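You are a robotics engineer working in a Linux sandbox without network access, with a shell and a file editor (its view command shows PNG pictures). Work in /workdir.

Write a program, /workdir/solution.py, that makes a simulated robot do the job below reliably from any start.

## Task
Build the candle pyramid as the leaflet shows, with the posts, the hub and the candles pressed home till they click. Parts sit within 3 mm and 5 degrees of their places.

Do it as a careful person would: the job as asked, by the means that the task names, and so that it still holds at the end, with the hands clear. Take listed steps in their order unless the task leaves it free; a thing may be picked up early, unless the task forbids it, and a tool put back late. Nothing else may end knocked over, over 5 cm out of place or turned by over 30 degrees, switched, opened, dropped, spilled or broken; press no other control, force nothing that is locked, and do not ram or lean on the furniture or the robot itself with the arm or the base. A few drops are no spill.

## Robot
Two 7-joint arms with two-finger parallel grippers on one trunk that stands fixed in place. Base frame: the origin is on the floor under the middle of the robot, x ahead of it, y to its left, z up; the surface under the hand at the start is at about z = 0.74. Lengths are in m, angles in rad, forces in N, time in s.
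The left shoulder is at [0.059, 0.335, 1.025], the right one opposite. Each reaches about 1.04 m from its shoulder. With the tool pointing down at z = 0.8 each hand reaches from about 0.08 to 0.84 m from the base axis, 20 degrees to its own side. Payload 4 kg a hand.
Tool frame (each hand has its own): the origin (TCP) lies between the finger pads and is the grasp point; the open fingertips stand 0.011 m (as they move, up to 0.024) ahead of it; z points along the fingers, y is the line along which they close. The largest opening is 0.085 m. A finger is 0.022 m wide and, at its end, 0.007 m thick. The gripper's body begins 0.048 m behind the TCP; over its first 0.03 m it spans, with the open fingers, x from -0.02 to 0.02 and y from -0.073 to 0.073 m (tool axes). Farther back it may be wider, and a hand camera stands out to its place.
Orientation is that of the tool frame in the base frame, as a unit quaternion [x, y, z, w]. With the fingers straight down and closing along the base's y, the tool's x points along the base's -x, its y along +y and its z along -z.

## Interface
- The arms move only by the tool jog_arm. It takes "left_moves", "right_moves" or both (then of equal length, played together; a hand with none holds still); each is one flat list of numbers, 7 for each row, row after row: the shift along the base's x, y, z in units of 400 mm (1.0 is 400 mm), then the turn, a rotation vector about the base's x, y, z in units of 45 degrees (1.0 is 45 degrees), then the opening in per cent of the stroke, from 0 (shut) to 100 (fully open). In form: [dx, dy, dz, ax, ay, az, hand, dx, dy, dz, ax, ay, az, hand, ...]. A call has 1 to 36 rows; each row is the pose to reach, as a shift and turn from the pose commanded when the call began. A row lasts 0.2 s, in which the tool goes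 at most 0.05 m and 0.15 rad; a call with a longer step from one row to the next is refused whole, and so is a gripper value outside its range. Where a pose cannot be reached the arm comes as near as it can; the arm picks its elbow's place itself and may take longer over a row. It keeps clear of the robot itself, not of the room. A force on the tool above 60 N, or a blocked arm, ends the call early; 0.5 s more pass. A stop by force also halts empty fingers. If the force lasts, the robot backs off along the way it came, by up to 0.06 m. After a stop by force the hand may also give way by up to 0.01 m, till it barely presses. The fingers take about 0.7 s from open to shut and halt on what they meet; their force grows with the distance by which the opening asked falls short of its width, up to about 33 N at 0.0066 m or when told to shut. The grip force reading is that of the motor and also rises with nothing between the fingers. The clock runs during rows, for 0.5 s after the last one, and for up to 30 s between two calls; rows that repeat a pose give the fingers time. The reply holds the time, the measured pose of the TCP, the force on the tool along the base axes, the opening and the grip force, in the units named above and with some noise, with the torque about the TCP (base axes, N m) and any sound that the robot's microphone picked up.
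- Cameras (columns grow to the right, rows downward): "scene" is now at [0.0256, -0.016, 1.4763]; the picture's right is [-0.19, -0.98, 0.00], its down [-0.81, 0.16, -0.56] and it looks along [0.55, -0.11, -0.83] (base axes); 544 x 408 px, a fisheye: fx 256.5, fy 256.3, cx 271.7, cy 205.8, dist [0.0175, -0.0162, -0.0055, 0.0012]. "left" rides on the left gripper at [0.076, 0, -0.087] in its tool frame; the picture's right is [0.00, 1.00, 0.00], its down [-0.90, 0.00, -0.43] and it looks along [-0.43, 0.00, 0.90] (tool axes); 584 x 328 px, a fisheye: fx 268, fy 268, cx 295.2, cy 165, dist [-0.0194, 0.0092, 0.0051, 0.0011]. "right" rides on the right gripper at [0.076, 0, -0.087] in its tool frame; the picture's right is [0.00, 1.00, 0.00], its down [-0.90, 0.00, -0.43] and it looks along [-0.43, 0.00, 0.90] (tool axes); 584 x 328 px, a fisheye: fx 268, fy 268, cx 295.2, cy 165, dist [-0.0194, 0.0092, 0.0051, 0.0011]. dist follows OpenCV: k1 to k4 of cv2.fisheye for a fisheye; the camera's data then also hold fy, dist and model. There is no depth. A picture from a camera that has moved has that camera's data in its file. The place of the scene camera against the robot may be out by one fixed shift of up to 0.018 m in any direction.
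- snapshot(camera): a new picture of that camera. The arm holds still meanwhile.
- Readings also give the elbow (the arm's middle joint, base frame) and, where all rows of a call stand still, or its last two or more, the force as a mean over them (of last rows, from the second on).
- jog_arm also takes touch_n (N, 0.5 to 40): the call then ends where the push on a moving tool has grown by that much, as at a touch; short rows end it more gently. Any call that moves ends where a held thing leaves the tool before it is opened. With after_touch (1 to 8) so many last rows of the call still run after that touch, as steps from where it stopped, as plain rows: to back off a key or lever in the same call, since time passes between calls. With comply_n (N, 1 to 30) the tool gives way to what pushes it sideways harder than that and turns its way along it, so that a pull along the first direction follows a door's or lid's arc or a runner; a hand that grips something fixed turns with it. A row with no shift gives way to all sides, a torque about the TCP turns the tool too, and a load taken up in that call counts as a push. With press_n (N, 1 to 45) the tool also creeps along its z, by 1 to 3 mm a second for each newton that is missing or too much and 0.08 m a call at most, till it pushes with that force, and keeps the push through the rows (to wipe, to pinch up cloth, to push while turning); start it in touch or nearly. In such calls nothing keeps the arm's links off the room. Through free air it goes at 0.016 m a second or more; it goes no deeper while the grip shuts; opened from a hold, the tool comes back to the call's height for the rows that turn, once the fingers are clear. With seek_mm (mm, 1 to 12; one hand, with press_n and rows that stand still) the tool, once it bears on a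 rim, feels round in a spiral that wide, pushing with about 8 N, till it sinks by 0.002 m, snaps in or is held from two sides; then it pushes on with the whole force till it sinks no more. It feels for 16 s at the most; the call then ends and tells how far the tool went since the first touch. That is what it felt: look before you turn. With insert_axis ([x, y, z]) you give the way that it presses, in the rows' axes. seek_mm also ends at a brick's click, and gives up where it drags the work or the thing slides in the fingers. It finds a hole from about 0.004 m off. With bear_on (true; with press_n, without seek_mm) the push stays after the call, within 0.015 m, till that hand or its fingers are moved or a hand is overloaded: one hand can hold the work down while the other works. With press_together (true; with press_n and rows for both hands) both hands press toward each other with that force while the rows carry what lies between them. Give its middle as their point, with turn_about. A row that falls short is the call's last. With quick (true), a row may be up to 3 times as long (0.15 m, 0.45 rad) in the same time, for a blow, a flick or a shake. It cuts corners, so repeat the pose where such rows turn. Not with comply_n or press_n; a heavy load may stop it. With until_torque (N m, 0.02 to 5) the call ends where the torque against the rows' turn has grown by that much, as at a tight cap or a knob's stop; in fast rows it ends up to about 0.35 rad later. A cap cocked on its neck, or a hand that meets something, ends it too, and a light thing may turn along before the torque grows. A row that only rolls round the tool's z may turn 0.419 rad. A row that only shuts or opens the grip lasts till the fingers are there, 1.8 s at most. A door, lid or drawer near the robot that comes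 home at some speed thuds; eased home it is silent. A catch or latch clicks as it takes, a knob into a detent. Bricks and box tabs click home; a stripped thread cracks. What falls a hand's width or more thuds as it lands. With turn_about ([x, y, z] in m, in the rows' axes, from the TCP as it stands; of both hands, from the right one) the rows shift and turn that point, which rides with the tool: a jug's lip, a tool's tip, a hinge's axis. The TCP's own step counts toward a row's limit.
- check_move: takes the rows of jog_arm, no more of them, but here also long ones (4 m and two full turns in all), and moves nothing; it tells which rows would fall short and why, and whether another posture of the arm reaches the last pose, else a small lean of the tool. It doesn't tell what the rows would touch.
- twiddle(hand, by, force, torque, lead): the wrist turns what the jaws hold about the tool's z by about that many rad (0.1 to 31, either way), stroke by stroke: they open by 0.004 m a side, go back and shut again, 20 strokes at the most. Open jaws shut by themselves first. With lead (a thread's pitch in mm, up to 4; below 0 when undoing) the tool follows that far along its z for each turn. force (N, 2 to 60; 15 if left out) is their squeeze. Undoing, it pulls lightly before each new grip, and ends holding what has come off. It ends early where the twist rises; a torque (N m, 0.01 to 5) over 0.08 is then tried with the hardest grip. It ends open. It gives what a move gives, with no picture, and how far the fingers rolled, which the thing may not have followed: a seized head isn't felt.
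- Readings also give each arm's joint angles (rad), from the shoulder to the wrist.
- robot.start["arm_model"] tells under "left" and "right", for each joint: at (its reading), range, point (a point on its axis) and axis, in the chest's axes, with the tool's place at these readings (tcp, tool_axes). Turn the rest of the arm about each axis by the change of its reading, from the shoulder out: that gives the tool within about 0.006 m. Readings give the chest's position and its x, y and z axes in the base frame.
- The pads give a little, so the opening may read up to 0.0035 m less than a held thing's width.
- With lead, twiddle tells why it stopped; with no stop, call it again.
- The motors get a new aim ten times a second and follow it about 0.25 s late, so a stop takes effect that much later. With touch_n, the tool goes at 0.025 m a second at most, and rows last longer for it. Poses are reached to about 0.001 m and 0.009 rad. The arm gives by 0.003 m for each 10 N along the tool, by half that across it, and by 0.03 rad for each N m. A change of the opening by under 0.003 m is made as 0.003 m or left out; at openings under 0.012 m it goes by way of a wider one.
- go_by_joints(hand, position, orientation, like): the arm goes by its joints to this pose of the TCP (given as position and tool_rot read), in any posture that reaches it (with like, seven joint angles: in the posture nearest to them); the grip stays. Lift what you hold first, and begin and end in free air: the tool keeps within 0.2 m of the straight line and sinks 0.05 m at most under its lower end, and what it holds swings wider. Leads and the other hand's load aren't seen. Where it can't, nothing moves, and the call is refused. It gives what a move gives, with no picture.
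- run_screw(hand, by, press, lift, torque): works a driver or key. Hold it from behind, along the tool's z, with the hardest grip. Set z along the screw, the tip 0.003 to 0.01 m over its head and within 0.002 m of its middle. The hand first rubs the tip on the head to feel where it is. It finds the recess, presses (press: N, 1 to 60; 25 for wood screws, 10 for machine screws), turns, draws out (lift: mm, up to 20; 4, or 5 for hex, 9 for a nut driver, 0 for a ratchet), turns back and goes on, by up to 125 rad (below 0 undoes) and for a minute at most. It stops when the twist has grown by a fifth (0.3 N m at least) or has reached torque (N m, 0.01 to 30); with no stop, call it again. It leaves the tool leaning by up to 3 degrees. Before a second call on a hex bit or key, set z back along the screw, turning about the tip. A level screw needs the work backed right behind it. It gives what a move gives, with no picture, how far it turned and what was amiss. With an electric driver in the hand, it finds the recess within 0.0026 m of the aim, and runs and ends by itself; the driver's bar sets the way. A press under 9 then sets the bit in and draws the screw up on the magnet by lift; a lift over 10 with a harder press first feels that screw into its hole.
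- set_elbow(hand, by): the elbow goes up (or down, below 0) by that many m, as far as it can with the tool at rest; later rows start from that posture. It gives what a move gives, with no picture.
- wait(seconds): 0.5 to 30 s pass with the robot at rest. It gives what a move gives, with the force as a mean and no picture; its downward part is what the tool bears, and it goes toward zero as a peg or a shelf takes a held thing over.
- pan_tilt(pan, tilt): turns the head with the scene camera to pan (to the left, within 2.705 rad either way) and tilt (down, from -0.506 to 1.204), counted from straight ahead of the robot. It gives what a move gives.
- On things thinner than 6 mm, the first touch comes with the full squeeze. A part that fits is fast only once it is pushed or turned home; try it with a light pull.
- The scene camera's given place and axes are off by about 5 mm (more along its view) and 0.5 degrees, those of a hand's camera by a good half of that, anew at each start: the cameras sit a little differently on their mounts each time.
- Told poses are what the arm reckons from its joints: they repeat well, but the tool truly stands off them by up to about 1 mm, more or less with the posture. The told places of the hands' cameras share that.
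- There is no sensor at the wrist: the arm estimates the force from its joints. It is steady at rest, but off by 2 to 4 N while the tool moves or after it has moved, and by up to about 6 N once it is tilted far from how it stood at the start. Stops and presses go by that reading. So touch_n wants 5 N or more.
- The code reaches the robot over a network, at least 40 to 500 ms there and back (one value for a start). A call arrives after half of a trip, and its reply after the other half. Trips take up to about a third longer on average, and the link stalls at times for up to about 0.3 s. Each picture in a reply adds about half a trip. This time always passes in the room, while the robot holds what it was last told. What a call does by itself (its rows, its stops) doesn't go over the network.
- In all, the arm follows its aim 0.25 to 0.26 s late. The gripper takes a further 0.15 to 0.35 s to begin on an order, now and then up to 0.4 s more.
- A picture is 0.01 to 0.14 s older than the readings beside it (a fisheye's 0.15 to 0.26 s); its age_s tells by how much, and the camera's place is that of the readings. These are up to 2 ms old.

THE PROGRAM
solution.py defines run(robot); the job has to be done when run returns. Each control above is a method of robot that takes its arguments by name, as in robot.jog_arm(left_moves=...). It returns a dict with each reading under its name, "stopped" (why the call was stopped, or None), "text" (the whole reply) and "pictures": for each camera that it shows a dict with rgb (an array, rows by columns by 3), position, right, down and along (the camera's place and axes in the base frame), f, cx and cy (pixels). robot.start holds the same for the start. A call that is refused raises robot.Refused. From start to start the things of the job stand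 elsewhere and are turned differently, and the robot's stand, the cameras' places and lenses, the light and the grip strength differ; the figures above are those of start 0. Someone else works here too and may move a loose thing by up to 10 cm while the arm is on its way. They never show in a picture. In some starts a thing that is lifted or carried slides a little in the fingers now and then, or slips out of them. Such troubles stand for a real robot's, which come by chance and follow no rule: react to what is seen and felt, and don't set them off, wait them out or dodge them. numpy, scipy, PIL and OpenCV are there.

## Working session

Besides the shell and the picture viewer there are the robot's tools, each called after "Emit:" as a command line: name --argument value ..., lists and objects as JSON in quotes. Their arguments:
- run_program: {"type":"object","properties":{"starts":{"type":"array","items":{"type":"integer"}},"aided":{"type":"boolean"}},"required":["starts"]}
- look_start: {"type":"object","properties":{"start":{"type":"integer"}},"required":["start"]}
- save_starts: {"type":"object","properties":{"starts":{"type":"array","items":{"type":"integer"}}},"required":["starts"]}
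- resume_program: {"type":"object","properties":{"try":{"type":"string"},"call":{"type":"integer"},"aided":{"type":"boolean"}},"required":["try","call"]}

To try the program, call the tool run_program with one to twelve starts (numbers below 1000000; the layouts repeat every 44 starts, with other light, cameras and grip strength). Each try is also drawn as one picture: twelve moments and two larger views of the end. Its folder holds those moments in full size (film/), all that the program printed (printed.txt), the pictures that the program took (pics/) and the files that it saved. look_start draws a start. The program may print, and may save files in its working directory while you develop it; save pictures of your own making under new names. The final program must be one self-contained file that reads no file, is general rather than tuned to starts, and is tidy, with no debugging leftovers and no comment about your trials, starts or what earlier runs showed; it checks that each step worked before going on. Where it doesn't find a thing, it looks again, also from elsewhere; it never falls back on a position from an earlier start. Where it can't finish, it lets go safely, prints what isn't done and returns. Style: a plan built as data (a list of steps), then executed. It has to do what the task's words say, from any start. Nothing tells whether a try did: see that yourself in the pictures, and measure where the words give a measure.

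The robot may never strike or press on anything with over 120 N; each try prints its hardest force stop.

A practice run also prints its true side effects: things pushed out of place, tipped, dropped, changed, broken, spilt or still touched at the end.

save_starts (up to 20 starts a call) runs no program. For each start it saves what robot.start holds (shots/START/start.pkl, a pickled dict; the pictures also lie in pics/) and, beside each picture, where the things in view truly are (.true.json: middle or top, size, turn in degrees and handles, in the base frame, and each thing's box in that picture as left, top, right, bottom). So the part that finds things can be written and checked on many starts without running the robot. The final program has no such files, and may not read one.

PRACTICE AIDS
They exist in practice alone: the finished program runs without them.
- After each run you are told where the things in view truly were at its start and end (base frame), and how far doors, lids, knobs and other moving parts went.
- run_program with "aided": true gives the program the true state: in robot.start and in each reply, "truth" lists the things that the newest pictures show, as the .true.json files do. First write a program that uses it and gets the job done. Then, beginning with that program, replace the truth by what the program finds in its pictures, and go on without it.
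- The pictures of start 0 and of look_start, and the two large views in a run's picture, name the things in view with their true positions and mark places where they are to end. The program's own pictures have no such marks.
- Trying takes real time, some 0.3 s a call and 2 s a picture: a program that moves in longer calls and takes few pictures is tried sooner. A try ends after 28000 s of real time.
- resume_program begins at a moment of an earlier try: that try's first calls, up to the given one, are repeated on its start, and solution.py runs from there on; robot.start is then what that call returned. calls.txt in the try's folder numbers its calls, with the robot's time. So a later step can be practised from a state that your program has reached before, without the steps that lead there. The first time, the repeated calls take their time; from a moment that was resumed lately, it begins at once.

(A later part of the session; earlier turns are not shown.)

```bash
cd /workdir/dev; cat src/80_work.py
```

```text
# ---------------------------------------------------------------- handling

HOVER = 20 * MM         # a part waits this far over the mouth of its seat
# How far a thing that is in place may be off: sideways, in height (both mm), in tilt and in heading (degrees).
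FOOTING = {"base": (1.5, 0.2, 0.05, 1), "spindle": (0.5, 0.5, 0.15, 5), "hub": (1.5, 1, 0.7, 8),
           "post": (0.5, 0.3, 0.5, 0.1)}
ROCKING = (0.5, 0.5, 1.5, 5)
# The parts that turn, and the angle after which they look the same.
ROTORS = {"spindle": 120 * DEG, "hub": 60 * DEG}
BEAM_PLAY = 3.5 * DEG       # the base lags so far behind a hand that turns it by the beam
SPINDLE_LEAN = 3.3 * DEG    # till the beam holds it
# Where to try next when a part misses its seat, along the tool's x and y (mm).
NUDGES = [(0, 0), (0, 0), (0, 0), (1.8, 0), (-1.8, 0), (0, 1.5), (0, -1.5), (3.5, 0), (-3.5, 0)]


def close_on(scene, move):
    """Goes in from the stand-off and shuts the fingers on the part."""
    hand, goal = move.hand, move.part.pose @ move.grasp
    hand.glide(backed(goal, 0.04))
    hand.play(line(hand.pose, goal, 0.005) + [goal] * 2, touch_n=9)
    if gap(hand.pose, goal)[0] < 4 * MM:
        hand.set_grip(0)
        note("closed", move.part.name, hand.opening * 1000, "of", move.width * 1000)  #DEV
        if max(move.width - 4 * MM, 0.5 * MM) < hand.opening < move.width + 3 * MM:
            return
    let_go(scene, hand, move.opening)
    raise Trouble(f"the fingers missed the {move.part.name}")


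def let_go(scene, hand, opening):
    """Opens the fingers and draws them back."""
    if hand.load:
        hand.load.ride_on(None)
    hand.load = None
    hand.set_grip(opening)
    room = scene.room(hand)
    ways = [backed(hand.pose, 0.04), backed(hand.pose, 0.025), shifted(hand.pose, UP * 0.04)]
    away = max(ways, key=lambda pose: min(room.leeway(hand, pose), 3 * MM) - (not hand.reaches(pose)))
    hand.play(line(hand.pose, away, 0.015) + [away] * 2)


def take(scene, move):
    """Picks a part up, after a last look whether it is still there."""
    hand, part, before = move.hand, move.part, move.part.pose
    scene.use(hand)
    hand.grip = move.opening
    scene.travel(hand, backed(before @ move.grasp))
    fit({part: freedom(frame(part.middle), 0.5, 0.2, 0.2, 0.5)}, [hand.look()], scene.bodies, (5, 3, 2))
    report("pre", part, before); dev_truth(part)  #DEV
    if part.seen > 20 and (part.support < 0.5 or gap(before, part.pose)[0] > 3 * MM):
        raise Trouble(f"the {part.name} is not where it was")
    close_on(scene, move)
    error = inverse(hand.pose) @ part.pose @ move.grasp
    part.ride_on(hand)
    part.local = frame(error[:3, 3] * (1, 0, 1), turn_between(np.eye(4), error) * (0, 1, 0)) @ inverse(move.grasp)
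    hand.load = part
    hand.glide(shifted(hand.pose, UP * LIFT), 0.01)


def fit_load(scene, hand, views, play, changes=((0, 0),)):
    """Fits what a hand holds, which can slide and swing between the pads; changes are such starts (mm, degrees)."""
    part, pads = hand.load, hand.pose @ frame(UP * 0.016)
    deviations = np.array([play * MM, 0.4 * MM, play * MM, 0.4 * DEG, 1.3 * play * DEG, 0.5 * DEG])
    poses = [shifted(pads @ spin(swing * DEG, 1) @ inverse(pads) @ part.pose, -UP * slide * MM) for slide, swing in changes]
    best_of(part, poses, lambda: fit({part: (pads, deviations)}, views, scene.bodies, (4 * play, 3, 2)))


def look_at_load(scene, hand, doubtful=False):
    """A view past what a hand holds, which is measured in it.

    The hand's own camera hardly tells a slide from a swing, so where the part
    may have moved in the fingers the other hand looks at it too.
    """
    view, part = hand.look(), hand.load
    before = part.pose  #DEV
    fit_load(scene, hand, [view], 1.5)
    report("held", part, before)  #DEV
    steady = copy.copy(part)
    fit_load(scene, hand, [view], 1.5, product((0, 4, 9), (0, 6, -6, 14, -14)))
    doubtful |= part.merit > steady.merit + 0.12 or steady.support < 0.45
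    if doubtful: report("DOUBT", part, steady.pose)  #DEV
    vars(part).update(vars(steady))
    if doubtful:
        with suppress(Trouble):
            views = scene.pictures(scene.other(hand), part, 2, 0.22, earlier=[view])
            fit_load(scene, hand, views, 3, product((0, 7, 14), (0, 8, -8, 16, -16, 28, -28)))
            fit_load(scene, hand, [view], 0.8)
            report("SECOND", part, steady.pose)  #DEV
        scene.use(hand)
    dev_truth(part)  #DEV
    view.carried.append(Body("load", part.shape, part.pose))
    return view


def is_loose(scene, body):
    """Whether this is the spindle while no beam holds it."""
    return body.name == "spindle" and not any(beam.carrier for beam in scene.named("beam"))


def remeasure(scene, bodies, views, reaches=(10, 5, 3, 2)):
    """Fits things that are in place."""
    before = [body.pose for body in bodies]  #DEV
    freedoms = {body: freedom(body.pose, *(ROCKING if is_loose(scene, body) else FOOTING[body.name])) for body in bodies}
    fit(freedoms, views, scene.without(views[0].hand.load), reaches)
    if "track" not in [f.function for f in __import__("inspect").stack(0)]: [report("host", body, pose) for body, pose in zip(bodies, before)]  #DEV


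def riders_turn(scene, rotor, riders, views):
    """How far a rotor has turned, going by the parts on it."""
    found = []
    for angle in sorted(wrap(ROUND), key=abs):
        ghosts = [Body(rider.name, rider.shape, swung(rotor, angle) @ rider.pose) for rider in riders]
        fit({ghost: freedom(rotor.pose, 1, 1, 0.5, 5) for ghost in ghosts}, views, scene.without(*riders), (10, 5, 3, 2))
        turns = [wrap(turn_between(rider.pose, ghost.pose)[2] - angle) for rider, ghost in zip(riders, ghosts)
                 if ghost.seen > 30 and ghost.merit > 0.85]
        found.append((len(turns), angle + np.median(turns or [0])))
        if turns and len(turns) == sum(ghost.seen > 30 for ghost in ghosts):
            break
    if len(found) > 1: note("RIDERS", rotor.name, len(riders), [(n, round(a / DEG)) for n, a in found if n])  #DEV
    return max(found, key=lambda option: option[0])[1]


def track(scene, rotor, views):
    """Measures a rotor, which may have turned, or rocked to another side."""
    before, period = rotor.pose, ROTORS[rotor.name]
    riders = [body for body in scene.bodies if body.carrier is rotor and body.name not in ROTORS]
    refit = partial(remeasure, scene, [rotor], views)
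    if is_loose(scene, rotor):
        upright = placed(spin(heading(before)), before[:3, 3])
        best_of(rotor, [before] + [upright @ frame(rotvec=(*polar(SPINDLE_LEAN, way), 0)) for way in ROUND[::3]], refit)
    angles = [riders_turn(scene, rotor, riders, views)] if riders else np.arange(-period / 2, period / 2, 10 * DEG)
    best_of(rotor, [rotor.pose @ spin(angle) for angle in angles], refit)
    report("track", rotor, before)  #DEV


def turn(scene, move, rotor, angle):
    """Turns the base, or the spindle together with the hub."""
    hand = move.hand
    scene.use(hand)
    hand.grip = move.opening
    scene.travel(hand, backed(move.part.pose @ move.grasp))
    remeasure(scene, [rotor], [hand.look()], (5, 3, 2))
    close_on(scene, move)
    start = move.part.pose @ move.grasp
    try:
        hand.follow([swung(rotor, part) @ start for part in np.linspace(0, angle, int(abs(angle) / 0.06) + 2)])
    finally:
        turned = turn_between(start, hand.pose)[2]
        axle = scene.base if rotor is scene.base else scene.named("spindle")[0]
        axle.pose = axle.pose @ spin(turned)
        scene.base_turn += turned * (rotor is scene.base)
        let_go(scene, hand, move.opening)
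    if rotor is scene.base:
        before = heading(rotor.pose)
        review(scene)
        scene.base_turn += wrap(heading(rotor.pose) - before)
    else:
        track(scene, rotor, scene.pictures(hand, rotor, 2))


def lay_down(scene, move):
    """Lays what a hand holds on the mat, or back where it came from."""
    hand, part = move.hand, move.part
    scene.travel(hand, shifted(move.goal @ inverse(part.local), UP * LIFT))
    look_at_load(scene, hand, was_righted(move))
    end = shifted(move.goal @ inverse(part.local), -UP * MM)
    hand.glide(shifted(end, UP * 8 * MM), 0.01)
    hand.play(line(hand.pose, end, 0.002) + [end] * 2, touch_n=6)
    let_go(scene, hand, move.width + RELEASE)
    part.lost = True


def was_righted(move):
    """Whether a move stands up a round part that had fallen; the slanting grip for that is a loose one."""
    return move.part.name in WAISTS and lean(move.origin) > lean(move.goal) + 15 * DEG


def give_up(scene, move):
    """Frees a hand of its load after a mishap."""
    hand, part = move.hand, move.part
    with suppress(Trouble):
        hand.set_grip(0)
        if hand.opening > move.width / 2:
            lay_down(scene, move._replace(goal=move.origin))
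    if hand.load:
        hand.set_grip(0)
        if hand.opening > move.width / 2:
            hand.play(line(hand.pose, shifted(hand.pose, -UP * 0.25), 0.008), touch_n=6)
        part.pose = shifted(part.pose, UP * (TABLE_Z - part.points()[:, 2].min()))
        let_go(scene, hand, move.opening)
        scene.seek(part, hand, *WIDE_LOOK)


def press_down(hand, forces, depth):
    """Pushes harder and harder till it clicks or till depth() shows that the fingers slide."""
    clicks = hand.clicks
    for force in forces:
        hand.play([hand.pose] * 5, press_n=force, insert_axis=[0, 0, -1])
        note("press", force, depth() * 1000, hand.clicks - clicks)  #DEV
        if hand.clicks > clicks or depth() < -4 * MM:
            break
    hand.play([hand.pose] * 5, press_n=3, insert_axis=[0, 0, -1])


def feel_down(scene, hand, touch):
    """Comes down with shut fingers to a pose or a little lower.  Tells whether they met something."""
    scene.use(hand)
    hand.set_grip(0)
    scene.travel(hand, shifted(touch, UP * HOVER))
    below = shifted(touch, -UP * 5 * MM)
    return bool(hand.play(line(hand.pose, below, 0.002) + [below] * 2, touch_n=6)["stopped"])


def press_on_top(scene, part):
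    """Presses a part home with the tips of the shut fingers."""
    room = Room(scene.without(part), TABLE_Z)
    top = carry(part.pose, UP * part.shape.skin[:, 2].max())
    tips = [(abs(pitch) / 5, placed(tool_down(yaw, pitch * DEG), top) @ frame((0, -3 * MM, -TIP_CLOSED)))
            for yaw, pitch in product(ROUND, (0, 6, -6, 12, -12, 20))]
    options = [(cost + hand.effort(pose, shifted(pose, UP * HOVER)), (hand, pose))
               for hand in scene.hands for cost, pose in tips]
    best = cheapest(options, lambda option: room.crowding(option[1], 0))[1]
    if best is None:
        raise Trouble(f"no hand gets at the top of the {part.name}")
    hand, touch = best
    clicks = hand.clicks
    touched = feel_down(scene, hand, touch)
    if touched and hand.clicks == clicks:
        press_down(hand, (20, 28, 36, 45), lambda: hand.pose[2, 3] - touch[2, 3] + 2 * MM)
    part.clicked = hand.clicks > clicks or (touched and abs(hand.pose[2, 3] - touch[2, 3]) < 4 * MM)
    hand.play(line(hand.pose, shifted(touch, UP * HOVER), 0.015))
    if not part.clicked:
        part.lost = True
        raise Trouble(f"the {part.name} did not click")


def drag(scene, part):
    """Draws a part that no grip fits toward the open, under the tips of the shut fingers."""
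    best = best_drag(scene, part)
    part.lost = True
    if best is None:
        raise Trouble(f"no hand gets at the {part.name}")
    hand, touch, stroke = best
    note("DRAG", part.name, hand.side, show(touch), stroke * 1000)  #DEV
    if feel_down(scene, hand, touch):
        end = shifted(hand.pose, stroke)
        hand.play([hand.pose] * 3 + line(hand.pose, end, 0.002) + [end] * 2, press_n=4, insert_axis=[0, 0, -1])
        part.pose = shifted(part.pose, stroke / 2)
    hand.glide(shifted(hand.pose, UP * LIFT), 0.008)


def sits_on(pose, seat, name):
    """Whether a part at a pose sits in a seat; one that is still to be pressed home stands a little proud."""
    distance, angle = gap(pose, seat)
    if HOLDS[name].spins is ROUND or name == "beam":
        angle = lean(inverse(seat) @ pose)
    return distance < 4.5 * MM and angle < 7 * DEG


def is_seated(scene, part, views):
    """Whether the views show a part where it is meant to be, or do not show that place."""
    seen = Body(part.name, part.shape, part.pose)
    fit({seen: freedom(part.pose, 2, 3, 3, 3)}, views, scene.without(part), (8, 5, 3, 2))
    report("CHECK", seen, part.pose); dev_truth(part)  #DEV
    return seen.seen < 30 or (seen.merit > 0.75 and sits_on(seen.pose, part.pose, part.name))


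def looks_seated(scene, hand, part):
    """Looks from near by whether a part sits where it should."""
    views = scene.pictures(hand, part, 2)
    for rotor in (part.carrier, part):
        if rotor.name in ROTORS:
            track(scene, rotor, views)
    return is_seated(scene, part, views)


def unseat(scene, part):
    """A part is not in its seat after all; nor then is what rides on it."""
    for body in [part] + [body for body in scene.bodies if body.rides_on(part)]:
        body.ride_on(None)
        body.lost, body.slack = True, TUMBLED


def review(scene):
    """Looks at the pyramid from all round, measures it anew and finds the parts that have left their seats."""
    base, hand = scene.base, scene.nearer(scene.base)
    for _ in range(2):
        views = scene.pictures(hand, base, 4, 0.28, base.middle + UP * 0.08)
        remeasure(scene, [base], views)
        before = base.pose
        if base.support > 0.5:
            break
        scene.seek(base, hand, 0.35, 0.15)
        base.pose = base.pose @ spin(np.pi * (abs(wrap(heading(base.pose) - heading(before))) > np.pi / 2))
    for part in [part for name in HOLDS for part in scene.named(name)]:
        if part.carrier and part.name in ROTORS:
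            track(scene, part, views)
        if part.carrier and not (is_seated(scene, part, views) or any(looks_seated(scene, h, part) for h in scene.hands)):
            note("UNSEATED", part.name)  #DEV
            unseat(scene, part)


class Fitting:
    """Brings the part that a hand holds into its seat."""

    def __init__(self, scene, step, move):
        self.scene, self.step, self.move = scene, step, move
        self.hand, self.part, self.host = move.hand, move.part, scene.named(step.host)[0]
        self.local = inverse(self.host.pose) @ move.goal
        self.guides = [self.host]

    def seat(self):
        return self.host.pose @ self.local

    def over(self, height):
        """The part's pose on its way in, so high over its seat."""
        return self.seat() @ frame(UP * height)

    def tool(self, height):
        return self.over(height) @ inverse(self.part.local)

    def height(self):
        return (inverse(self.seat()) @ self.part.pose)[2, 3]

    def reconsider(self):
        """Picks seat and heading anew if the part now sits so in the fingers that the hand has no room."""
        hand, hover, room = self.hand, self.step.entry + HOVER, Room(self.scene.without(self.part), TABLE_Z)
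        distance, angle = gap(self.part.local, inverse(self.move.grasp))
        if distance < 3 * MM and angle < 3 * DEG:
            return
        for goals in ([self.seat()], goals_of(self.scene, self.step)):
            poses = [goal @ inverse(self.part.local) for goal in goals]
            pose = best_setting(room, hand, poses, self.move.width, hover)[1]
            if pose is not None:
                self.local = inverse(self.host.pose) @ pose @ self.part.local
                return self.scene.travel(hand, self.tool(hover))
        raise Trouble(f"the {self.part.name} has slid too far in the fingers")

    def aim(self, doubtful):
        """Measures the seat and the part anew and ends just over the mouth."""
        scene, hand, entry = self.scene, self.hand, self.step.entry
        room, views = scene.room(hand), []
        high = self.tool(entry + HOVER)
        sides = [high @ frame((0, side * self.step.aside, 0)) for side in (1, -1) if self.step.aside]
        for pose in [pose for pose in sides if hand.can_follow([pose]) and room.leeway(hand, pose) > 8 * MM] or [high]:
            hand.glide(pose)
            views.append(look_at_load(scene, hand, doubtful and not views))
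        remeasure(scene, self.guides, views)
        if self.host.support < 0.3 and self.host.seen > 30:
            raise Trouble(f"the {self.host.name} is not where it was")
        self.reconsider()
        hand.glide(self.tool(entry + HOVER))
        hand.glide(self.tool(entry + 7 * MM))
        remeasure(scene, self.guides, views + [look_at_load(scene, hand)], (5, 3, 2))

    def lower(self, nudge):
        """Goes down till the part touches.  Tells whether it is in."""
        hand, entry = self.hand, self.step.entry
        aside = hand.pose[:3, :2] @ np.multiply(nudge, MM) * (1, 1, 0)
        for _ in range(2):
            hand.glide(shifted(self.tool(entry + 4 * MM), aside))
        heights = np.linspace(entry + 4 * MM, -7 * MM, min(int(entry / (2 * MM)) + 6, 36))
        hand.play([shifted(self.tool(height), aside) for height in heights], touch_n=6)
        note("TOUCH", self.part.name, nudge, diff(self.seat(), self.part.pose))  #DEV
        if hand.opening < self.move.width / 2:
            raise Trouble(f"the {self.part.name} has left the fingers")
        if self.height() < min(entry / 2, 7 * MM):
            return True
        hand.follow([self.tool(height) for height in np.linspace(self.height(), entry + HOVER, 8)[1:]])
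        return False

    def run(self):
        scene, hand, part = self.scene, self.hand, self.part
        scene.travel(hand, self.tool(self.step.entry + HOVER))
        clicks = hand.clicks
        for attempt, nudge in enumerate(NUDGES):
            self.aim(doubtful=attempt == 2 or (attempt == 0 and was_righted(self.move)))
            if self.lower(nudge):
                break
        else:
            raise Trouble(f"the {part.name} does not go into its seat")
        if self.step.clicks and hand.clicks == clicks:
            press_down(hand, (12, 17, 22, 27), self.height)
        part.pose = self.seat()
        let_go(scene, hand, self.move.width + RELEASE)
        part.clicked = hand.clicks > clicks
        part.ride_on(self.host)
        self.check()

    def check(self):
        scene, part = self.scene, self.part
        if not any(looks_seated(scene, self.hand, part) for _ in range(2)) or part.clicked != self.step.clicks:
            note("UNSEATED", part.name)  #DEV
            unseat(scene, part)


class Threading(Fitting):
    """The beam goes over the tip of the leaning spindle, draws it upright, and then goes onto the posts."""

    def __init__(self, scene, step, move):
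        super().__init__(scene, step, move)
        self.spindle, self.posts = scene.named("spindle")[0], scene.named("post")
        self.guides += [self.spindle] + self.posts

    def seat(self):
        one, other = (carry(post.pose, UP * 0.155) for post in self.posts)
        pose = super().seat()
        along = np.arctan2(other[1] - one[1], other[0] - one[0])
        return placed(spin(wrap(along - heading(pose), np.pi)) @ pose, (*(one + other)[:2] / 2, pose[2, 3]))

    def over(self, height):
        pose = super().over(height)
        rod = carry(self.spindle.pose, UP * min(pose[2, 3] + 6 * MM - self.spindle.pose[2, 3], 0.2))
        return shifted(pose, (rod - pose[:3, 3]) * (1, 1, 0) * np.interp(height, (22 * MM, 34 * MM), (0, 1)))

    def check(self):
        self.spindle.pose = placed(spin(heading(self.spindle.pose)), self.spindle.pose[:3, 3])
        super().check()
```

```bash
cd /workdir/dev; cat src/90_plan.py src/60_room.py src/10_frames.py src/15_dev.py
```

```text
# ---------------------------------------------------------------- the plan

# A part goes into one of the seats on its host.  From entry above the seat it is in the way in; the hand looks
# from aside where the part hides the seat.
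Step = namedtuple("Step", "part host seats entry aside clicks fitting")


def step(part, host, places, z, entry, aside=0, clicks=False, fitting=Fitting):
    seats = [frame(np.append(place, z) * MM) @ spin(np.arctan2(place[1], place[0])) for place in places]
    return Step(part, host, seats, entry * MM, aside * MM, clicks, fitting)


CENTRE = [(0, 0)]
PLAN = [
    step("spindle", "base", CENTRE, 8, entry=16),
    *[step(figure, "spindle", RING_SEATS, STAGE_TOP, entry=7) for figure in ("tree", "tree", "snowman")],
    *[step("post", "base", POST_SEATS, 11, entry=13, clicks=True)] * 2,
    step("beam", "base", CENTRE, 159, entry=53, aside=35, fitting=Threading),
    *[step("candle", "base", CUP_SEATS, 25.5, entry=12.5, clicks=True)] * 4,
    step("hub", "spindle", CENTRE, 190.5, entry=13, aside=55, clicks=True),
    *[step("vane", "hub", polar(VANE_RADIUS, np.arange(6) * 60 * DEG), HUB_TOP, entry=14, aside=25)] * 6,
]


def open_steps(scene):
    """The steps of the plan that are not done."""
    seated = Counter(body.name for body in scene.bodies if body.carrier)
    return [step for i, step in enumerate(PLAN) if sum(s.part == step.part for s in PLAN[:i]) >= seated[step.part]]


def goals_of(scene, step):
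    """The poses in which a step's part may end."""
    host = scene.named(step.host)[0]
    taken = [body.pose[:3, 3] for body in scene.bodies if body.carrier is host]
    seats = [host.pose @ seat for seat in step.seats]
    return [seat @ spin(angle) for seat in seats if all(norm(seat[:3, 3] - place) > 8 * MM for place in taken)
            for angle in HOLDS[step.part].spins]


def direct_move(scene, step, parts):
    return best_move(scene, parts, HOLDS[step.part], goals_of(scene, step), step.entry + HOVER)


def turn_toward(scene, rotor, angle):
    """Turns a rotor by an angle, or by as much of it as one hand can.  Tells whether any hand could."""
    for part in (angle, angle * 2 / 3, angle / 2, angle / 3):
        if move := best_turn(scene, rotor, part):
            note("TURN", move.cost, move.part.name, move.hand.side, part / DEG, "of", angle / DEG)  #DEV
            turn(scene, move, rotor, part)
            return True
    return False


def turn_base_back(scene):
    """Turns the base toward the heading that it had.  Tells whether there was anything to do."""
    angle = scene.base_turn + np.sign(scene.base_turn) * BEAM_PLAY
    return abs(scene.base_turn) > BEAM_PLAY and turn_toward(scene, scene.base, -angle)


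def helpful_turns(scene, step, parts, cost):
    """The angles by which the host is worth turning to make a step easier, the best first."""
    host, options = scene.named(step.host)[0], []
    bother = 1.5 if host.name in ROTORS else 4
    if len(step.seats) == 1 or step.part == "post" or cost < bother + 3.5:
        return []
    pose = host.pose
    for angle in np.array([-120, -90, -60, -30, 30, 60, 90, 120]) * DEG:
        host.pose = pose @ spin(angle)
        move = direct_move(scene, step, parts)
        if move and move.cost + bother + 0.5 * abs(angle) < cost:
            options.append((move.cost + 0.5 * abs(angle), angle))
    host.pose = pose
    return [angle for _, angle in sorted(options)]


def fitting_grips(scene, step):
    """The hands and grips that get a step's part into a seat that stands still."""
    if step.host in ROTORS and len(step.seats) > 1:
        return None
    room, goals, hover = Room(scene.bodies, TABLE_Z), goals_of(scene, step), step.entry + HOVER
    return [(hand, grip) for hand, grip in product(scene.hands, HOLDS[step.part].grips)
            if np.isfinite(best_setting(room, hand, [goal @ grip.end for goal in goals], grip.width, hover)[0])]


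def transfer(scene, move, deliver):
    """Takes a part and delivers it, if the hand has had a close look at it; else it takes that look."""
    part = move.part
    if move.hand not in part.witnesses:
        return scene.examine(part, move.hand)
    try:
        take(scene, move)
        deliver()
    except Trouble:
        part.lost = part.carrier in (None, move.hand)
        if move.hand.load:
            give_up(scene, move)
        raise


def detour(scene, parts, wanted=None):
    """Lays one of the parts down where and how it is easier to take."""
    move = best_detour(scene, parts, wanted)
    if move is None:
        part = parts[0]
        return drag(scene, part) if part.witnesses else scene.examine(part, scene.nearer(part))
    note("DETOUR", move.cost, move.hand.side, move.width * 1000, show(move.part.pose), show(move.goal))  #DEV
    transfer(scene, move, lambda: lay_down(scene, move))


def make_room(scene):
    """Moves a vane that the finished pyramid would keep the hands from.  Tells whether there is none."""
    base, future = scene.base, copy.copy(scene)
    future.bodies = scene.bodies + [Body("pyramid", pyramid_shape(), base.pose)]
    for vane in scene.named("vane"):
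        if norm(vane.pose[:2, 3] - base.pose[:2, 3]) < SWEEP + 0.12:
            if not vane.witnesses:
                scene.examine(vane, scene.nearer(vane))
                return False
            later, now = best_detour(future, [vane]), best_detour(scene, [vane])
            if now and (later is None or later.cost > now.cost + 5):
                detour(scene, [vane])
                return False
    return True


def advance(scene, step):
    """Does the next thing that a step needs."""
    host = scene.named(step.host)[0]
    parts = [part for part in scene.named(step.part) if part.carrier is None]
    if not parts:
        scene.search()
        if all(part.carrier for part in scene.named(step.part)):
            raise Trouble(f"no {step.part} is to be seen")
        return
    if step.part == "hub" and turn_base_back(scene):
        return
    for part, goal in product(parts, goals_of(scene, step)):
        if sits_on(part.pose, goal, part.name):
            if step.clicks and not part.clicked:
                press_on_top(scene, part)
            note("SITS", part.name, diff(goal, part.pose))  #DEV
            return part.ride_on(host)
    move = direct_move(scene, step, parts)
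    note("PLAN", step.part, *([move.cost, move.hand.side, show(move.part.pose @ move.grasp), show(move.goal @ move.grasp), move.opening * 1000] if move else []))  #DEV
    if any(turn_toward(scene, host, angle) for angle in helpful_turns(scene, step, parts, move.cost if move else np.inf)):
        return
    if move:
        transfer(scene, move, step.fitting(scene, step, move).run)
    else:
        detour(scene, parts, fitting_grips(scene, step))


def persist(scene, action):
    """Repeats an action till it tells that it is done; after each mishap things are looked at again."""
    mishaps, shaken = 0, False
    for _ in range(30):
        try:
            if shaken:
                shaken = False
                review(scene)
            while lost := [body for body in scene.bodies if body.lost]:
                scene.examine(lost[0], scene.nearer(lost[0]))
            if action():
                return
        except Trouble as trouble:
            print("Mishap:", trouble)
            note("TROUBLE", trouble)  #DEV
            mishaps, shaken = mishaps + 1, True
            if mishaps > 7:
                raise
    raise Trouble("it does not get on")


def next_step(scene, left):
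    """Works on the first open step.  Tells whether fewer than so many are left."""
    if len(open_steps(scene)) >= left:
        advance(scene, open_steps(scene)[0])
    return len(open_steps(scene)) < left


def build(scene):
    scene.discover()
    with suppress(Trouble):
        persist(scene, lambda: make_room(scene))
    for _ in range(3):
        for _ in PLAN:
            if left := len(open_steps(scene)):
                persist(scene, lambda: next_step(scene, left))
        persist(scene, lambda: review(scene) or True)
        dev_final()  #DEV
        if not open_steps(scene):
            return


def run(robot):
    scene = Scene(robot)
    try:
        build(scene)
    except Trouble as trouble:
        print("Stopped:", trouble)
    finally:
        dev_save()  #DEV
        for hand in scene.hands:
            with suppress(Trouble):
                scene.park(hand)
        if open_steps(scene):
            print("Not in place:", ", ".join(step.part for step in open_steps(scene)))
# ---------------------------------------------------------------- keeping clear

@lru_cache(maxsize=None)
def hand_hull(opening_mm):
    """The planes of the hand's blocks, ten to a block and the two pads first, and its corners."""
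    fingers, wrist = finger_shape(opening_mm), wrist_shape()
    blocks = fingers.blocks[0:4:2] + fingers.blocks[1:4:2] + fingers.blocks[4:] + wrist.blocks
    planes = np.vstack([np.resize(planes, (10, 4)) for planes in blocks]) * (1, 1, 1, -1)
    return planes.astype(np.float32), np.vstack([fingers.corners, wrist.corners])


class Room:
    """The things that a hand has to keep clear of."""

    def __init__(self, bodies, floor):
        points = np.vstack([body.points() for body in bodies])
        self.columns = np.ascontiguousarray(level(points, 1).T, np.float32)
        self.tree = cKDTree(points)
        self.floor = floor

    def clearance(self, pose, opening):
        """The room left at the finger pads, at the rest of the hand, and above the table."""
        planes, corners = hand_hull(round(opening / MM))
        local = inverse(pose).astype(np.float32) @ self.columns
        near = local[:, (np.abs(local[0] - 0.01) < 0.115) & (np.abs(local[1]) < 0.1) & (local[2] < 0.05) & (local[2] > -0.39)]
        gaps = (planes @ near).reshape(len(planes) // 10, 10, -1).max(1).min(1, initial=0.05)
        return gaps[:2].min(), gaps[2:].min(), (corners @ pose[2, :3]).min() + pose[2, 3] - self.floor

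    def crowding(self, pose, opening):
        """A cost for how tightly the hand stands at its work."""
        pads, rest, table = self.clearance(pose, opening)
        if pads < 1 * MM or rest < 4 * MM or table < 0.5 * MM:
            return np.inf
        return 2 * max(1 - pads / (6 * MM), 0) ** 2 + 3 * max(1 - rest / (25 * MM), 0) ** 2

    def worst(self, poses, opening):
        cost = 0
        for pose in poses:
            cost = max(cost, self.crowding(pose, opening)) if np.isfinite(cost) else cost
        return cost

    def leeway(self, hand, pose):
        """The least room left around a hand and its load."""
        least = min(self.clearance(pose, hand.grip if hand.load is None else hand.opening))
        if hand.load is None:
            return least
        points = carry(pose @ hand.load.local, hand.load.shape.skin[::2])
        nearest = self.tree.query(points, distance_upper_bound=0.05)[0].min() - 2 * MM
        return min(least, nearest, points[:, 2].min() - self.floor)

    def route(self, hand, goal):
        """Poses that take a hand to a goal, over and around what stands in the way; None if there are none."""
        start = hand.pose
        ends = [(end, self.leeway(hand, end) - 2 * MM) for end in (start, goal)]

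        def is_clear(poses):
            for pose in poses[2::3] + poses[1::3] + poses[::3]:
                allowed = [room + 0.1 * norm(pose[:2, 3] - end[:2, 3]) + 0.005 * gap(pose, end)[1] for end, room in ends]
                if self.leeway(hand, pose) < min(0.022, *allowed):
                    return False
            return True

        def exits(end):
            inward, tilt = unit((hand.shoulder - end[:3, 3]) * (1, 1, 0)), np.cross(-UP, end[:3, 2])
            across = np.cross(UP, inward)
            shifts = [0 * UP, -unit(end[:3, 2] * (1, 1, 0)) * 0.06, inward * 0.07, inward * 0.17]
            tilts = [0 * UP, -0.7 * tilt]
            if hand.posture(end)[0] > FULL_REACH - 0.06:
                shifts += [across * 0.08, across * -0.08]
                tilts += [across * 0.2, across * 0.45]
            poses = [frame(end[:3, 3] + shift + UP * rise, tilt) @ placed(end, 0 * UP)
                     for rise, shift, tilt in product((0, 0.04, 0.09, 0.15, 0.22, 0.3), shifts, tilts)]
            return [pose for pose in poses if hand.reaches(pose) or gap(pose, end)[0] + gap(pose, end)[1] < MM]

        ups, overs = exits(start), exits(goal)
        can_leave = lru_cache(None)(lambda i: is_clear(line(start, ups[i], 0.012)))
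        can_enter = lru_cache(None)(lambda j: is_clear(line(overs[j], goal, 0.012)))
        lengths = [(norm(np.diff([p[:3, 3] for p in (start, up, over, goal)], axis=0)) @ (1, 1.3, 1), i, j)
                   for i, up in enumerate(ups) for j, over in enumerate(overs)]
        for _, i, j in sorted(lengths):
            if can_leave(i) and can_enter(j):
                up, over = ups[i], overs[j]
                for winding in (0, 1, -1):
                    way = line(start, up, 0.03) + [up] + line(up, over, winding=winding) + [over] + line(over, goal, 0.03)
                    if hand.can_follow(way):
                        if is_clear(line(up, over, 0.02, 0.1, winding)):
                            return way
                        break
        return None


"""Builds the candle pyramid of the leaflet with two arms and their hand cameras.

Every part is found by its colours, measured by fitting its outline to the
pictures, measured again in the fingers, set or pressed into its place and
then checked.  Lengths are in metres, except where shapes are drawn (mm).
"""
import copy
import heapq
from collections import Counter, namedtuple
from contextlib import suppress
from functools import lru_cache, partial
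from itertools import islice, product

import cv2
import numpy as np
from scipy.spatial import cKDTree
from scipy.spatial.transform import Rotation

MM = 0.001
DEG = np.pi / 180
UP = np.array([0.0, 0.0, 1.0])
TABLE_Z = 0.74


class Trouble(Exception):
    """A step did not go as it should."""


def ranked(options, surcharge):
    """Yields (cost, item) options by their cost with a surcharge, which is worked out only where it matters."""
    options = list(options)
    heap = sorted((cost, False, i) for i, (cost, _) in enumerate(options))
    while heap and np.isfinite(heap[0][0]):
        cost, final, i = heapq.heappop(heap)
        if final:
            yield cost, options[i][1]
        else:
            heapq.heappush(heap, (cost + surcharge(options[i][1]), True, i))


def cheapest(options, surcharge):
    return next(ranked(options, surcharge), (np.inf, None))


# ---------------------------------------------------------------- frames

def frame(position=(0, 0, 0), rotvec=(0, 0, 0)):
    pose = np.eye(4)
    pose[:3, :3] = Rotation.from_rotvec(rotvec).as_matrix()
    pose[:3, 3] = position
    return pose


def spin(angle, axis=2):
    """A turn about one of the three axes."""
    return frame(rotvec=np.eye(3)[axis] * angle)


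def inverse(pose):
    return np.linalg.inv(pose)


def carry(pose, points):
    return np.asarray(points) @ pose[:3, :3].T + pose[:3, 3]


def shifted(pose, by):
    return frame(by) @ pose


def placed(pose, position):
    return shifted(pose, np.asarray(position) - pose[:3, 3])


def turn_between(start, end):
    return Rotation.from_matrix(end[:3, :3] @ start[:3, :3].T).as_rotvec()


def gap(one, other):
    """The distance and the angle between two poses."""
    return norm(one[:3, 3] - other[:3, 3]), norm(turn_between(one, other))


def heading(pose):
    return np.arctan2(pose[1, 0], pose[0, 0])


def lean(pose):
    return np.arccos(np.clip(pose[2, 2], -1, 1))


def wrap(angle, period=2 * np.pi):
    return (angle + period / 2) % period - period / 2


def norm(vectors):
    return np.linalg.norm(vectors, axis=-1)


def unit(vectors):
    return vectors / (norm(vectors)[..., None] + 1e-12)


def polar(radius, angle):
    return np.stack([radius * np.cos(angle), radius * np.sin(angle)], -1)


def tool_down(yaw, pitch=0.0):
    """Fingers down.  The camera looks toward yaw; pitch swings the fingertips that way."""
    return spin(yaw) @ spin(np.pi - pitch, 1)


import pickle, time, warnings  #DEV
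warnings.filterwarnings("ignore", "Gimbal")  #DEV
T0 = time.time()  #DEV
np.set_printoptions(suppress=True, linewidth=200, precision=1)  #DEV
DEV = dict(views=[], truth=None, time=0, scene=None, out=open('notes.txt', 'w') if __name__ != 'lib' else None)  #DEV
def note(*a):  #DEV
    print(f"[{DEV['time']:.0f}|{time.time() - T0:.0f}|{time.process_time():.0f}]", *[f"{x:.2f}" if isinstance(x, (float, np.floating)) else x for x in a], file=DEV["out"], flush=True)  #DEV
def show(pose):  #DEV
    return f"{pose[:3, 3] * 1000}{Rotation.from_matrix(pose[:3, :3]).as_euler('ZYX', degrees=True)}"  #DEV
def diff(a, b):  #DEV
    return f"{(b[:3, 3] - a[:3, 3]) * 1000}{turn_between(a, b) / DEG}"  #DEV
def dev_move(hand, poses, options, reply):  #DEV
    DEV["time"] = reply["time"]  #DEV
    extra = [l for l in reply["text"].split("\n") if not l.startswith(("left_", "right_", "chest", "head", "time", "truth", "stopped"))]  #DEV
    note("   mv", hand.side[0], len(poses), hand.pose[:3, 3] * 1000, "err", diff(poses[-1], hand.pose), "w", hand.opening * 1000, "F", hand.force, "q", hand.joints, options or "", (reply["stopped"] or "")[:75], *[e[:300] for e in extra if "joints allow" not in e])  #DEV
def dev_view(view, picture):  #DEV
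    view.index = len(DEV["views"])  #DEV
    DEV["views"].append(dict(picture, hand=view.hand.side, tool=view.hand.pose, opening=view.hand.opening, truth=DEV["truth"], tag="", rgb=cv2.imencode(".png", picture["rgb"])[1]))  #DEV
    dev_state()  #DEV
def dev_state(tag=None):  #DEV
    v = DEV["views"][-1]  #DEV
    v["tag"] = tag or v["tag"]  #DEV
    scene = DEV["scene"]  #DEV
    if scene:  #DEV
        v["bodies"] = [(b.name, b.pose) for b in scene.bodies]  #DEV
        v["mount"] = [h.mount_error for h in scene.hands if h.side == v["hand"]][0]  #DEV
def dev_save():  #DEV
    pickle.dump(DEV["views"], open("log.pkl", "wb"))  #DEV
def report(tag, b, before):  #DEV
    note(tag, b.name, diff(before, b.pose), "sup", b.support, b.contrast, b.seen); dev_state(tag + " " + b.name)  #DEV
def dev_truth(part):  #DEV
    some = [t for t in DEV["truth"] or [] if part.name in t["name"]]  #DEV
    if some:  #DEV
        t = min(some, key=lambda t: norm(t["centre"] - part.middle))  #DEV
        if norm(t["centre"] - part.middle) < 0.04: note("TRUTH", part.name, (t["centre"] - part.middle) * 1000, "yaw", t["yaw"], round(heading(part.pose) / DEG), "tilt", t["tilt"], lean(part.pose) / DEG)  #DEV
def dev_final():  #DEV
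    T = {}  #DEV
    for v in DEV["views"][-4:]:  #DEV
        for t in v["truth"] or []: T[t["name"], *np.round(t["centre"], 2)] = f'{t["name"].split()[-1]}:{t["centre"][2] * 1000:.0f}/{t["tilt"]}'  #DEV
    note("FINAL", *sorted(T.values()))  #DEV
```

```bash
cd /workdir/dev; cat src/26_kinds.py src/27_gripper.py; cat ed.py t57.py build.py sum.sh; cat sim.py
```

```text
# ---------------------------------------------------------------- how things lie

Rest = namedtuple("Rest", "pose yaws slack")
# rests are the ways in which things of a kind are laid out, falls those in which they may land when dropped.
Kind = namedtuple("Kind", "shape count rests falls", defaults=[[]])
# How far a thing may be off a first guess: sideways, in height (both mm) and in tilt (degrees).
FLAT, RACKED, TUMBLED, PROPPED = (5, 0.3, 0.2), (5, 2, 0.7), (6, 3, 6), (30, 0.1, 0.2)


def rest(slack, z=0, pitch=0, roll=0, every=360, period=360):
    """A way to lie on the mat, and the headings to try it in."""
    pose = frame(UP * z * MM) @ spin(pitch * DEG, 1) @ spin(roll * DEG, 0)
    return Rest(pose, np.arange(0, period, every) * DEG, slack)


def tumbled(*ways, lifts=(0, 22)):
    """Ways to lie after a fall, on the mat and on top of a rack or the base."""
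    return [rest(TUMBLED, z + lift, *more) for lift in lifts for z, *more in ways]


UPRIGHT = (0,)
ON_SIDE = {"spindle": (51.7, 104.5), "post": (10, 90), "candle": (6.9, 90), "snowman": (13, 95), "tree": (13.2, 98.5)}
VANE_WAYS = [(13, 11, -30, 10), (6.3, -5.6, -77, 10), (12.8, 0, 167, 10)]
KINDS = {
    "leaflet": Kind(leaflet_shape(), 1, [Rest(np.eye(4), np.arange(-50, 51, 5) * DEG, PROPPED)]),
    "base": Kind(base_shape(), 1, [rest(FLAT, every=8, period=180)]),
    "long rack": Kind(rack_shape(250, 70, 18), 1, [rest(FLAT, every=5, period=180)]),
    "rack": Kind(rack_shape(170, 48, 21), 3, [rest(FLAT, every=6, period=180)]),
    "beam": Kind(beam_shape(), 1, [rest(FLAT, every=6, period=180)],
                 tumbled((0, 0, 0, 6, 180), (13, 0, 90, 6, 180), (12, 8, 0, 6))),
    "hub": Kind(hub_shape(), 1, [rest(FLAT)], tumbled(UPRIGHT, (11, 17, 0, 45), (33, 155, 0, 30))),
    "spindle": Kind(spindle_shape(), 1, [rest(RACKED, 3)], tumbled((*ON_SIDE["spindle"], 0, 8), (0.6, 24, 0, 15))),
    "post": Kind(post_shape(), 2, [rest(RACKED, 5)], tumbled((*ON_SIDE["post"], 0, 6), (10, 82, 0, 6), (32, 98, 0, 6))),
    "candle": Kind(candle_shape(), 4, [rest(RACKED, 4)], [rest(FLAT), *tumbled((*ON_SIDE["candle"], 0, 10))]),
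    "snowman": Kind(snowman_shape(), 1, [rest(FLAT)], tumbled(UPRIGHT, (*ON_SIDE["snowman"], 0, 12))),
    "tree": Kind(tree_shape(), 2, [rest(FLAT)], tumbled(UPRIGHT, (*ON_SIDE["tree"], 0, 12))),
    "vane": Kind(vane_shape(), 6, tumbled(*VANE_WAYS, (22, 0, 0, 10), (13.5, 2, 2, 10), lifts=[0]),
                 tumbled((12, 0, 128.5, 10), (6.7, -8, 90, 10), lifts=[0]) + tumbled(*VANE_WAYS, lifts=[22])),
}


# ---------------------------------------------------------------- the gripper, in its tool frame

FULL_OPENING = 0.085
TIP_CLOSED = 24 * MM


@lru_cache(maxsize=None)
def finger_shape(opening_mm):
    """Both fingers and the palm."""
    gap_side = opening_mm / 2
    tip = np.sqrt(57.15 ** 2 - (gap_side - 4.9) ** 2) - 33
    pad = np.array([(0, 0), (0, -38), (14, -38), (14, -9), (7.5, 0)]) + (gap_side, tip)
    links = np.array([(gap_side + 1, tip - 37), (6, -75), (72, -88), (gap_side + 36, tip - 44)])
    across = frame(rotvec=np.ones(3) * 120 * DEG / np.sqrt(3))
    shape = Shape(50)
    for side in (across, spin(np.pi) @ across):
        shape.prism(pad, -11, 11, BLACK, side).prism(links, -19, 19, BLACK, side)
    return shape.prism(np.array([(-22, -48), (-40, -70), (-40, -90), (40, -90), (40, -70), (22, -48)]),
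                       -20, 20, BLACK, across)


@lru_cache(maxsize=None)
def forearm_shape():
    return Shape(50).prism(circle(55, step=50), 0, 310, BLACK)


@lru_cache(maxsize=None)
def wrist_shape():
    """What lies behind the palm: housing, cameras and wrist."""
    octagon = polar(1.08, (np.arange(8) + 0.5) * 45 * DEG)
    shape = Shape(50).prism(octagon * 39, -150, -80, BLACK).prism(octagon * 50, -360, -150, BLACK)
    shape.prism(rectangle(30, 100, -17, 17), -122, -80, BLACK)
    shape.prism(rectangle(-60, -30, -24, 24), -128, -86, BLACK)
    return shape.prism(rectangle(-75, 75, -48, 48), -186, -148, BLACK)


def sub(p,a,b,n=1):
    p='/workdir/dev/src/'+p; s=open(p).read(); assert s.count(a)>=1,(p,a); open(p,'w').write(s.replace(a,b) if n==0 else s.replace(a,b,n))
def cut(p,a,b,new):
    p='/workdir/dev/src/'+p; s=open(p).read(); i=s.index(a); j=s.index(b,i) if b else len(s); open(p,'w').write(s[:i]+new+s[j:])
from logs import *
import seats
L=load('../runs/024_start15'); idx=[i for i,p in enumerate(L) if p['tag']=='examine vane']; print(idx)
def scene_at(L,i):
    s=Scene(seats.R0); s.bodies=bodies_of(L[i]); s.floor=TABLE_Z; s.table=pickle.load(open('scenes/15.pkl','rb'))[1]
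    for h in s.hands: h.pose=h.home; h.roll=h.posture(h.home)[3]
    return s
s=scene_at(L,idx[-3]); v=[b for b in s.named('vane') if b.pose[2,3]<.8][0]; print(show(v.pose))
pickle.dump(([(b.name,b.pose) for b in s.bodies],s.table),open('scenes/back15.pkl','wb'))
some=detours('vane')[0][0]; peg=[g for g in some if abs(g.width-.0068)<1e-5]; room=Room(s.without(v),TABLE_Z)
for h in s.hands:
    for g in peg:
        P=v.pose@g.pose; print(h.side,round(g.cost,1),show(P),'strain',round(h.strain(P),2),np.array(h.posture(P)[0:1]+h.posture(P)[2:]),'clear',np.array(room.clearance(P,.0118))*1000)
import glob,sys,re
fs=sorted(glob.glob('/workdir/dev/src/*.py'))
s=''.join(open(f).read() for f in fs)
if len(sys.argv)>1 and sys.argv[1]=='final':
    s=''.join(l for l in s.splitlines(True) if not l.rstrip().endswith('#DEV'))
elif len(sys.argv)>1: s+=''.join(open(f).read() for f in sys.argv[1:])
s=s.rstrip('\n')+'\n'
compile(s,'solution.py','exec'); open('/workdir/solution.py','w').write(s); print(s.count('\n'),'lines')
#!/bin/bash
# summary of the notable events of runs
for d in "$@"; do echo "== $d"; cat $d/printed.txt | head -12
grep -E "DROPPED|DRAG|GIVEN|TROUBLE|SECOND|UNSEATED|SITS|TURN|DETOUR|RIDERS|locate|FINAL|left the tool|force stop" $d/notes.txt | cut -c1-250
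echo touches: $(grep TOUCH $d/notes.txt | sed -E 's/.*TOUCH ([a-z]{2})[a-z]* \([^)]*\) \[ *[^ ]+ +[^ ]+ +([^] ]+) *\].*/\1\2/')
echo presses: $(grep "press " $d/notes.txt | grep -v mv | awk '$5>0{print $3}')
echo weak: $(grep -E "CHECK" $d/notes.txt | sed -E 's/.*CHECK ([a-z]+).*sup /\1 /' | awk '$2+$3<0.85 && $4>=30 {print $1":"$2+$3"/"$4}')
done
# kinematic rehearsal on detected scenes: vision is stubbed
from lib import *
import lib, traceback
from scipy.spatial.transform import Rotation as R
class Mock:
    class Refused(Exception): pass
    def __init__(s):
        s.start=pickle.load(open(f'/workdir/shots/0/start.pkl','rb')); s.st={k:v for k,v in s.start.items() if k not in('pictures','arm_model')}; s.st['text']=''; s.calls=0; s.width=0; s.pics=0
    def jog_arm(s,left_moves=None,right_moves=None,**k):
        s.calls+=1; s.st['stopped']=None; s.st['text']='heard: snap' if k.get('press_n',0)>10 else ''
        for side,m in (('left',left_moves),('right',right_moves)):
            if m is None: continue
            m=np.reshape(m,(-1,7)); assert len(m)<=36
            p0=np.array(s.st[side+'_position']); R0=R.from_quat(s.st[side+'_tool_rot']); pl,Rl=p0,R0; h=s.scene.hands[side=='right']
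            for r in m:
                p=p0+r[:3]*.4; Q=R.from_rotvec(r[3:6]*np.pi/4)*R0
                assert np.linalg.norm(p-pl)<=.05 and (Q*Rl.inv()).magnitude()<=.15,(np.linalg.norm(p-pl),(Q*Rl.inv()).magnitude()); pl,Rl=p,Q
                T=frame(p,Q.as_rotvec()); _,el,_,ro=h.posture(T); q=list(s.st[side+'_joint angles']); last=np.pi-h.sign*q[6]
                if not h.reaches(T): note('UNREACHABLE',show(T),h.posture(T)[0::2])
                ro=np.clip(last+wrap(ro-last),.2,6.08); q[6]=(np.pi-ro)*h.sign; s.st[side+'_joint angles']=q
            if k.get('touch_n')==6 and h.load and s.fitting: p=p+UP*0.007
            if k.get('touch_n')==6 and not h.load: p=p+UP*0.005; s.st['stopped']='touch'
            s.st[side+'_position']=p; s.st[side+'_tool_rot']=Q.as_quat(); s.st[side+'_elbow']=el; s.st[side+'_opening']=max(m[-1,6]*.00085,s.width); s.st['time']+=len(m)*.2+.7
        return dict(s.st)
    def go_by_joints(s,hand,position,orientation,like):
        s.st[hand+'_position']=position; s.st[hand+'_tool_rot']=orientation; s.st[hand+'_joint angles']=like; return dict(s.st)
    def set_elbow(s,**k): return dict(s.st)
class FV:
    def __init__(s,h): s.hand=h; s.pose=h.pose@CAMERA_IN_TOOL; s.carried=[]; M.pics+=1
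def fake_fit(fr,*a,**k):
    for b in fr: b.support=.8; b.contrast=.5; b.seen=100
lib.dev_truth=lambda p:0; lib.fit=fake_fit; Hand.look=lambda h:FV(h); lib.dev_state=lambda *a:0; lib.dev_save=lambda:0; lib.report=lambda *a:0; lib.track=lambda *a:0; lib.dev_final=lambda:0
_c=lib.close_on
def close(scene,move): M.width=move.width; M.fitting=True; _c(scene,move)
lib.close_on=close
_l=lib.lay_down
def lay(scene,move): M.fitting=False; _l(scene,move)
lib.lay_down=lay
def examine(s,part,hand):
    part.witnesses=[hand] if part.lost else part.witnesses+[hand]
    s.pictures(hand,part,3)
    if part.name=='vane' and not M.fitting and part is M.last:
        roll=np.degrees(np.arctan2(part.pose[2,1],part.pose[2,2])); K=KINDS['vane']; r=K.rests[0] if -42<roll<25 else K.rests[1] if -132<roll<=-42 else K.rests[2] if abs(roll)>140 else K.falls[1]
        part.pose=frame((*part.pose[:2,3],TABLE_Z))@spin(heading(part.pose))@r.pose; M.fitting=True
    part.lost=False
Scene.examine=examine
_g=lib.let_go
def lg(scene,hand,o): M.last=hand.load; _g(scene,hand,o)
lib.let_go=lg
_d=lib.detour
def det(scene,parts,*a):
    pickle.dump(([(b.name,b.pose,b.carrier.name if b.carrier else None) for b in scene.bodies],scene.table),open(f'/tmp/det{M.n}_{M.k}.pkl','wb')); M.k+=1
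    if M.k>12: raise SystemExit
    _d(scene,parts,*a)
lib.detour=det
def rehearse(n,seed=0,bx=0,byaw=0):
    global M
    M=Mock(); M.n=n; M.k=0; M.fitting=True; M.last=None; B,tb,_=pickle.load(open(f'scenes/{n}.pkl','rb')); DEV['out']=open(f'/tmp/sim{n}.txt','w'); t0=time.time()
    def discover(s):
        M.scene=s
        for h in s.hands: h.straighten()
        s.bodies=[Body(a,KINDS[a].shape,b) for a,b in B]; s.table=tb; s.floor=TABLE_Z
        if seed:
            g=np.random.default_rng(seed); b=s.named('base')[0]; b.pose=b.pose@spin(g.uniform(0,3.14))
            for b in s.named('spindle')+s.named('hub'): b.pose=b.pose@spin(g.uniform(0,6.28))
        if bx:
            b=s.named('base')[0]; b.pose=frame((bx/1000,b.pose[1,3],TABLE_Z))@spin(byaw*DEG)
        for h in s.hands[::-1]: s.pictures(h,s.named('base')[0],4,.21)
    Scene.discover=discover
    try: run(M)
    except SystemExit: pass
    except Exception: traceback.print_exc()
    DEV['out'].close(); out=[]
    for l in open(f'/tmp/sim{n}.txt'):
        w=l.split()
        if w[1]=='PLAN': out.append(w[2][:2]+(f"{float(w[3]):.0f}{w[4][0]}" if len(w)>3 else '-'))
        elif w[1] in('TURN','DETOUR'): out.append(w[1]+f"{float(w[2]):.0f}"+(f"({w[3][:2]}{w[4][0]}{float(w[5]):.0f})" if w[1]=='TURN' else ''))
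        elif w[1]=='TROUBLE': out.append('['+' '.join(w[2:])+']')
        elif w[1]=='UNREACHABLE' and out[-1:]!=['UNR']: out.append('UNR')
    print(n,' '.join(x for i,x in enumerate(out) if not(x[:2]=='va' and out[i+1:i+2]==[x] and 0)),f"| t={M.st['time']:.0f} calls={M.calls} pics={M.pics} cpu={time.time()-t0:.0f}",flush=True)
if __name__=='__main__':
    for a in sys.argv[1:]: rehearse(*map(int,a.split(':')))
```

```bash
cd /workdir; dev/sum.sh runs/024_start27 | cut -c1-220 | head -50; grep -n "TURN" runs/024_start27/notes.txt | head
```

```text
== runs/024_start27
Mishap: the right hand did not get there (out of reach)
Mishap: the right hand did not get there (out of reach)
Mishap: the right hand did not get there (out of reach)
Mishap: the right hand did not get there (out of reach)
Mishap: the right hand did not get there (out of reach)
Mishap: the right hand did not get there (out of reach)
Mishap: the right hand did not get there (out of reach)
Mishap: the right hand did not get there (out of reach)
Stopped: the right hand did not get there (out of reach)
Not in place: snowman, post, post, beam, candle, candle, candle, candle, hub, vane, vane, vane, vane, vane, vane
[506|407|76] SECOND tree [ 0.2  0.5 -0.6][-0.8  0.7 -0.1] sup 0.73 0.30 108
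[549|448|80] TURN 8.43 spindle right -90.00 of -90.00
[603|482|81] TROUBLE the right hand did not get there (out of reach)
[609|484|81] TROUBLE the right hand did not get there (out of reach)
[612|487|81] TROUBLE the right hand did not get there (out of reach)
[616|488|82] TROUBLE the right hand did not get there (out of reach)
[619|490|82] TROUBLE the right hand did not get there (out of reach)
[622|492|82] TROUBLE the right hand did not get there (out of reach)
[626|494|82] TROUBLE the right hand did not get there (out of reach)
[629|496|82] TROUBLE the right hand did not get there (out of reach)
touches: sp0.6 tr-0.6 tr3.7 tr5.1 tr4.8 tr-0.6
presses:
weak:
237:[549|448|80] TURN 8.43 spindle right -90.00 of -90.00
```

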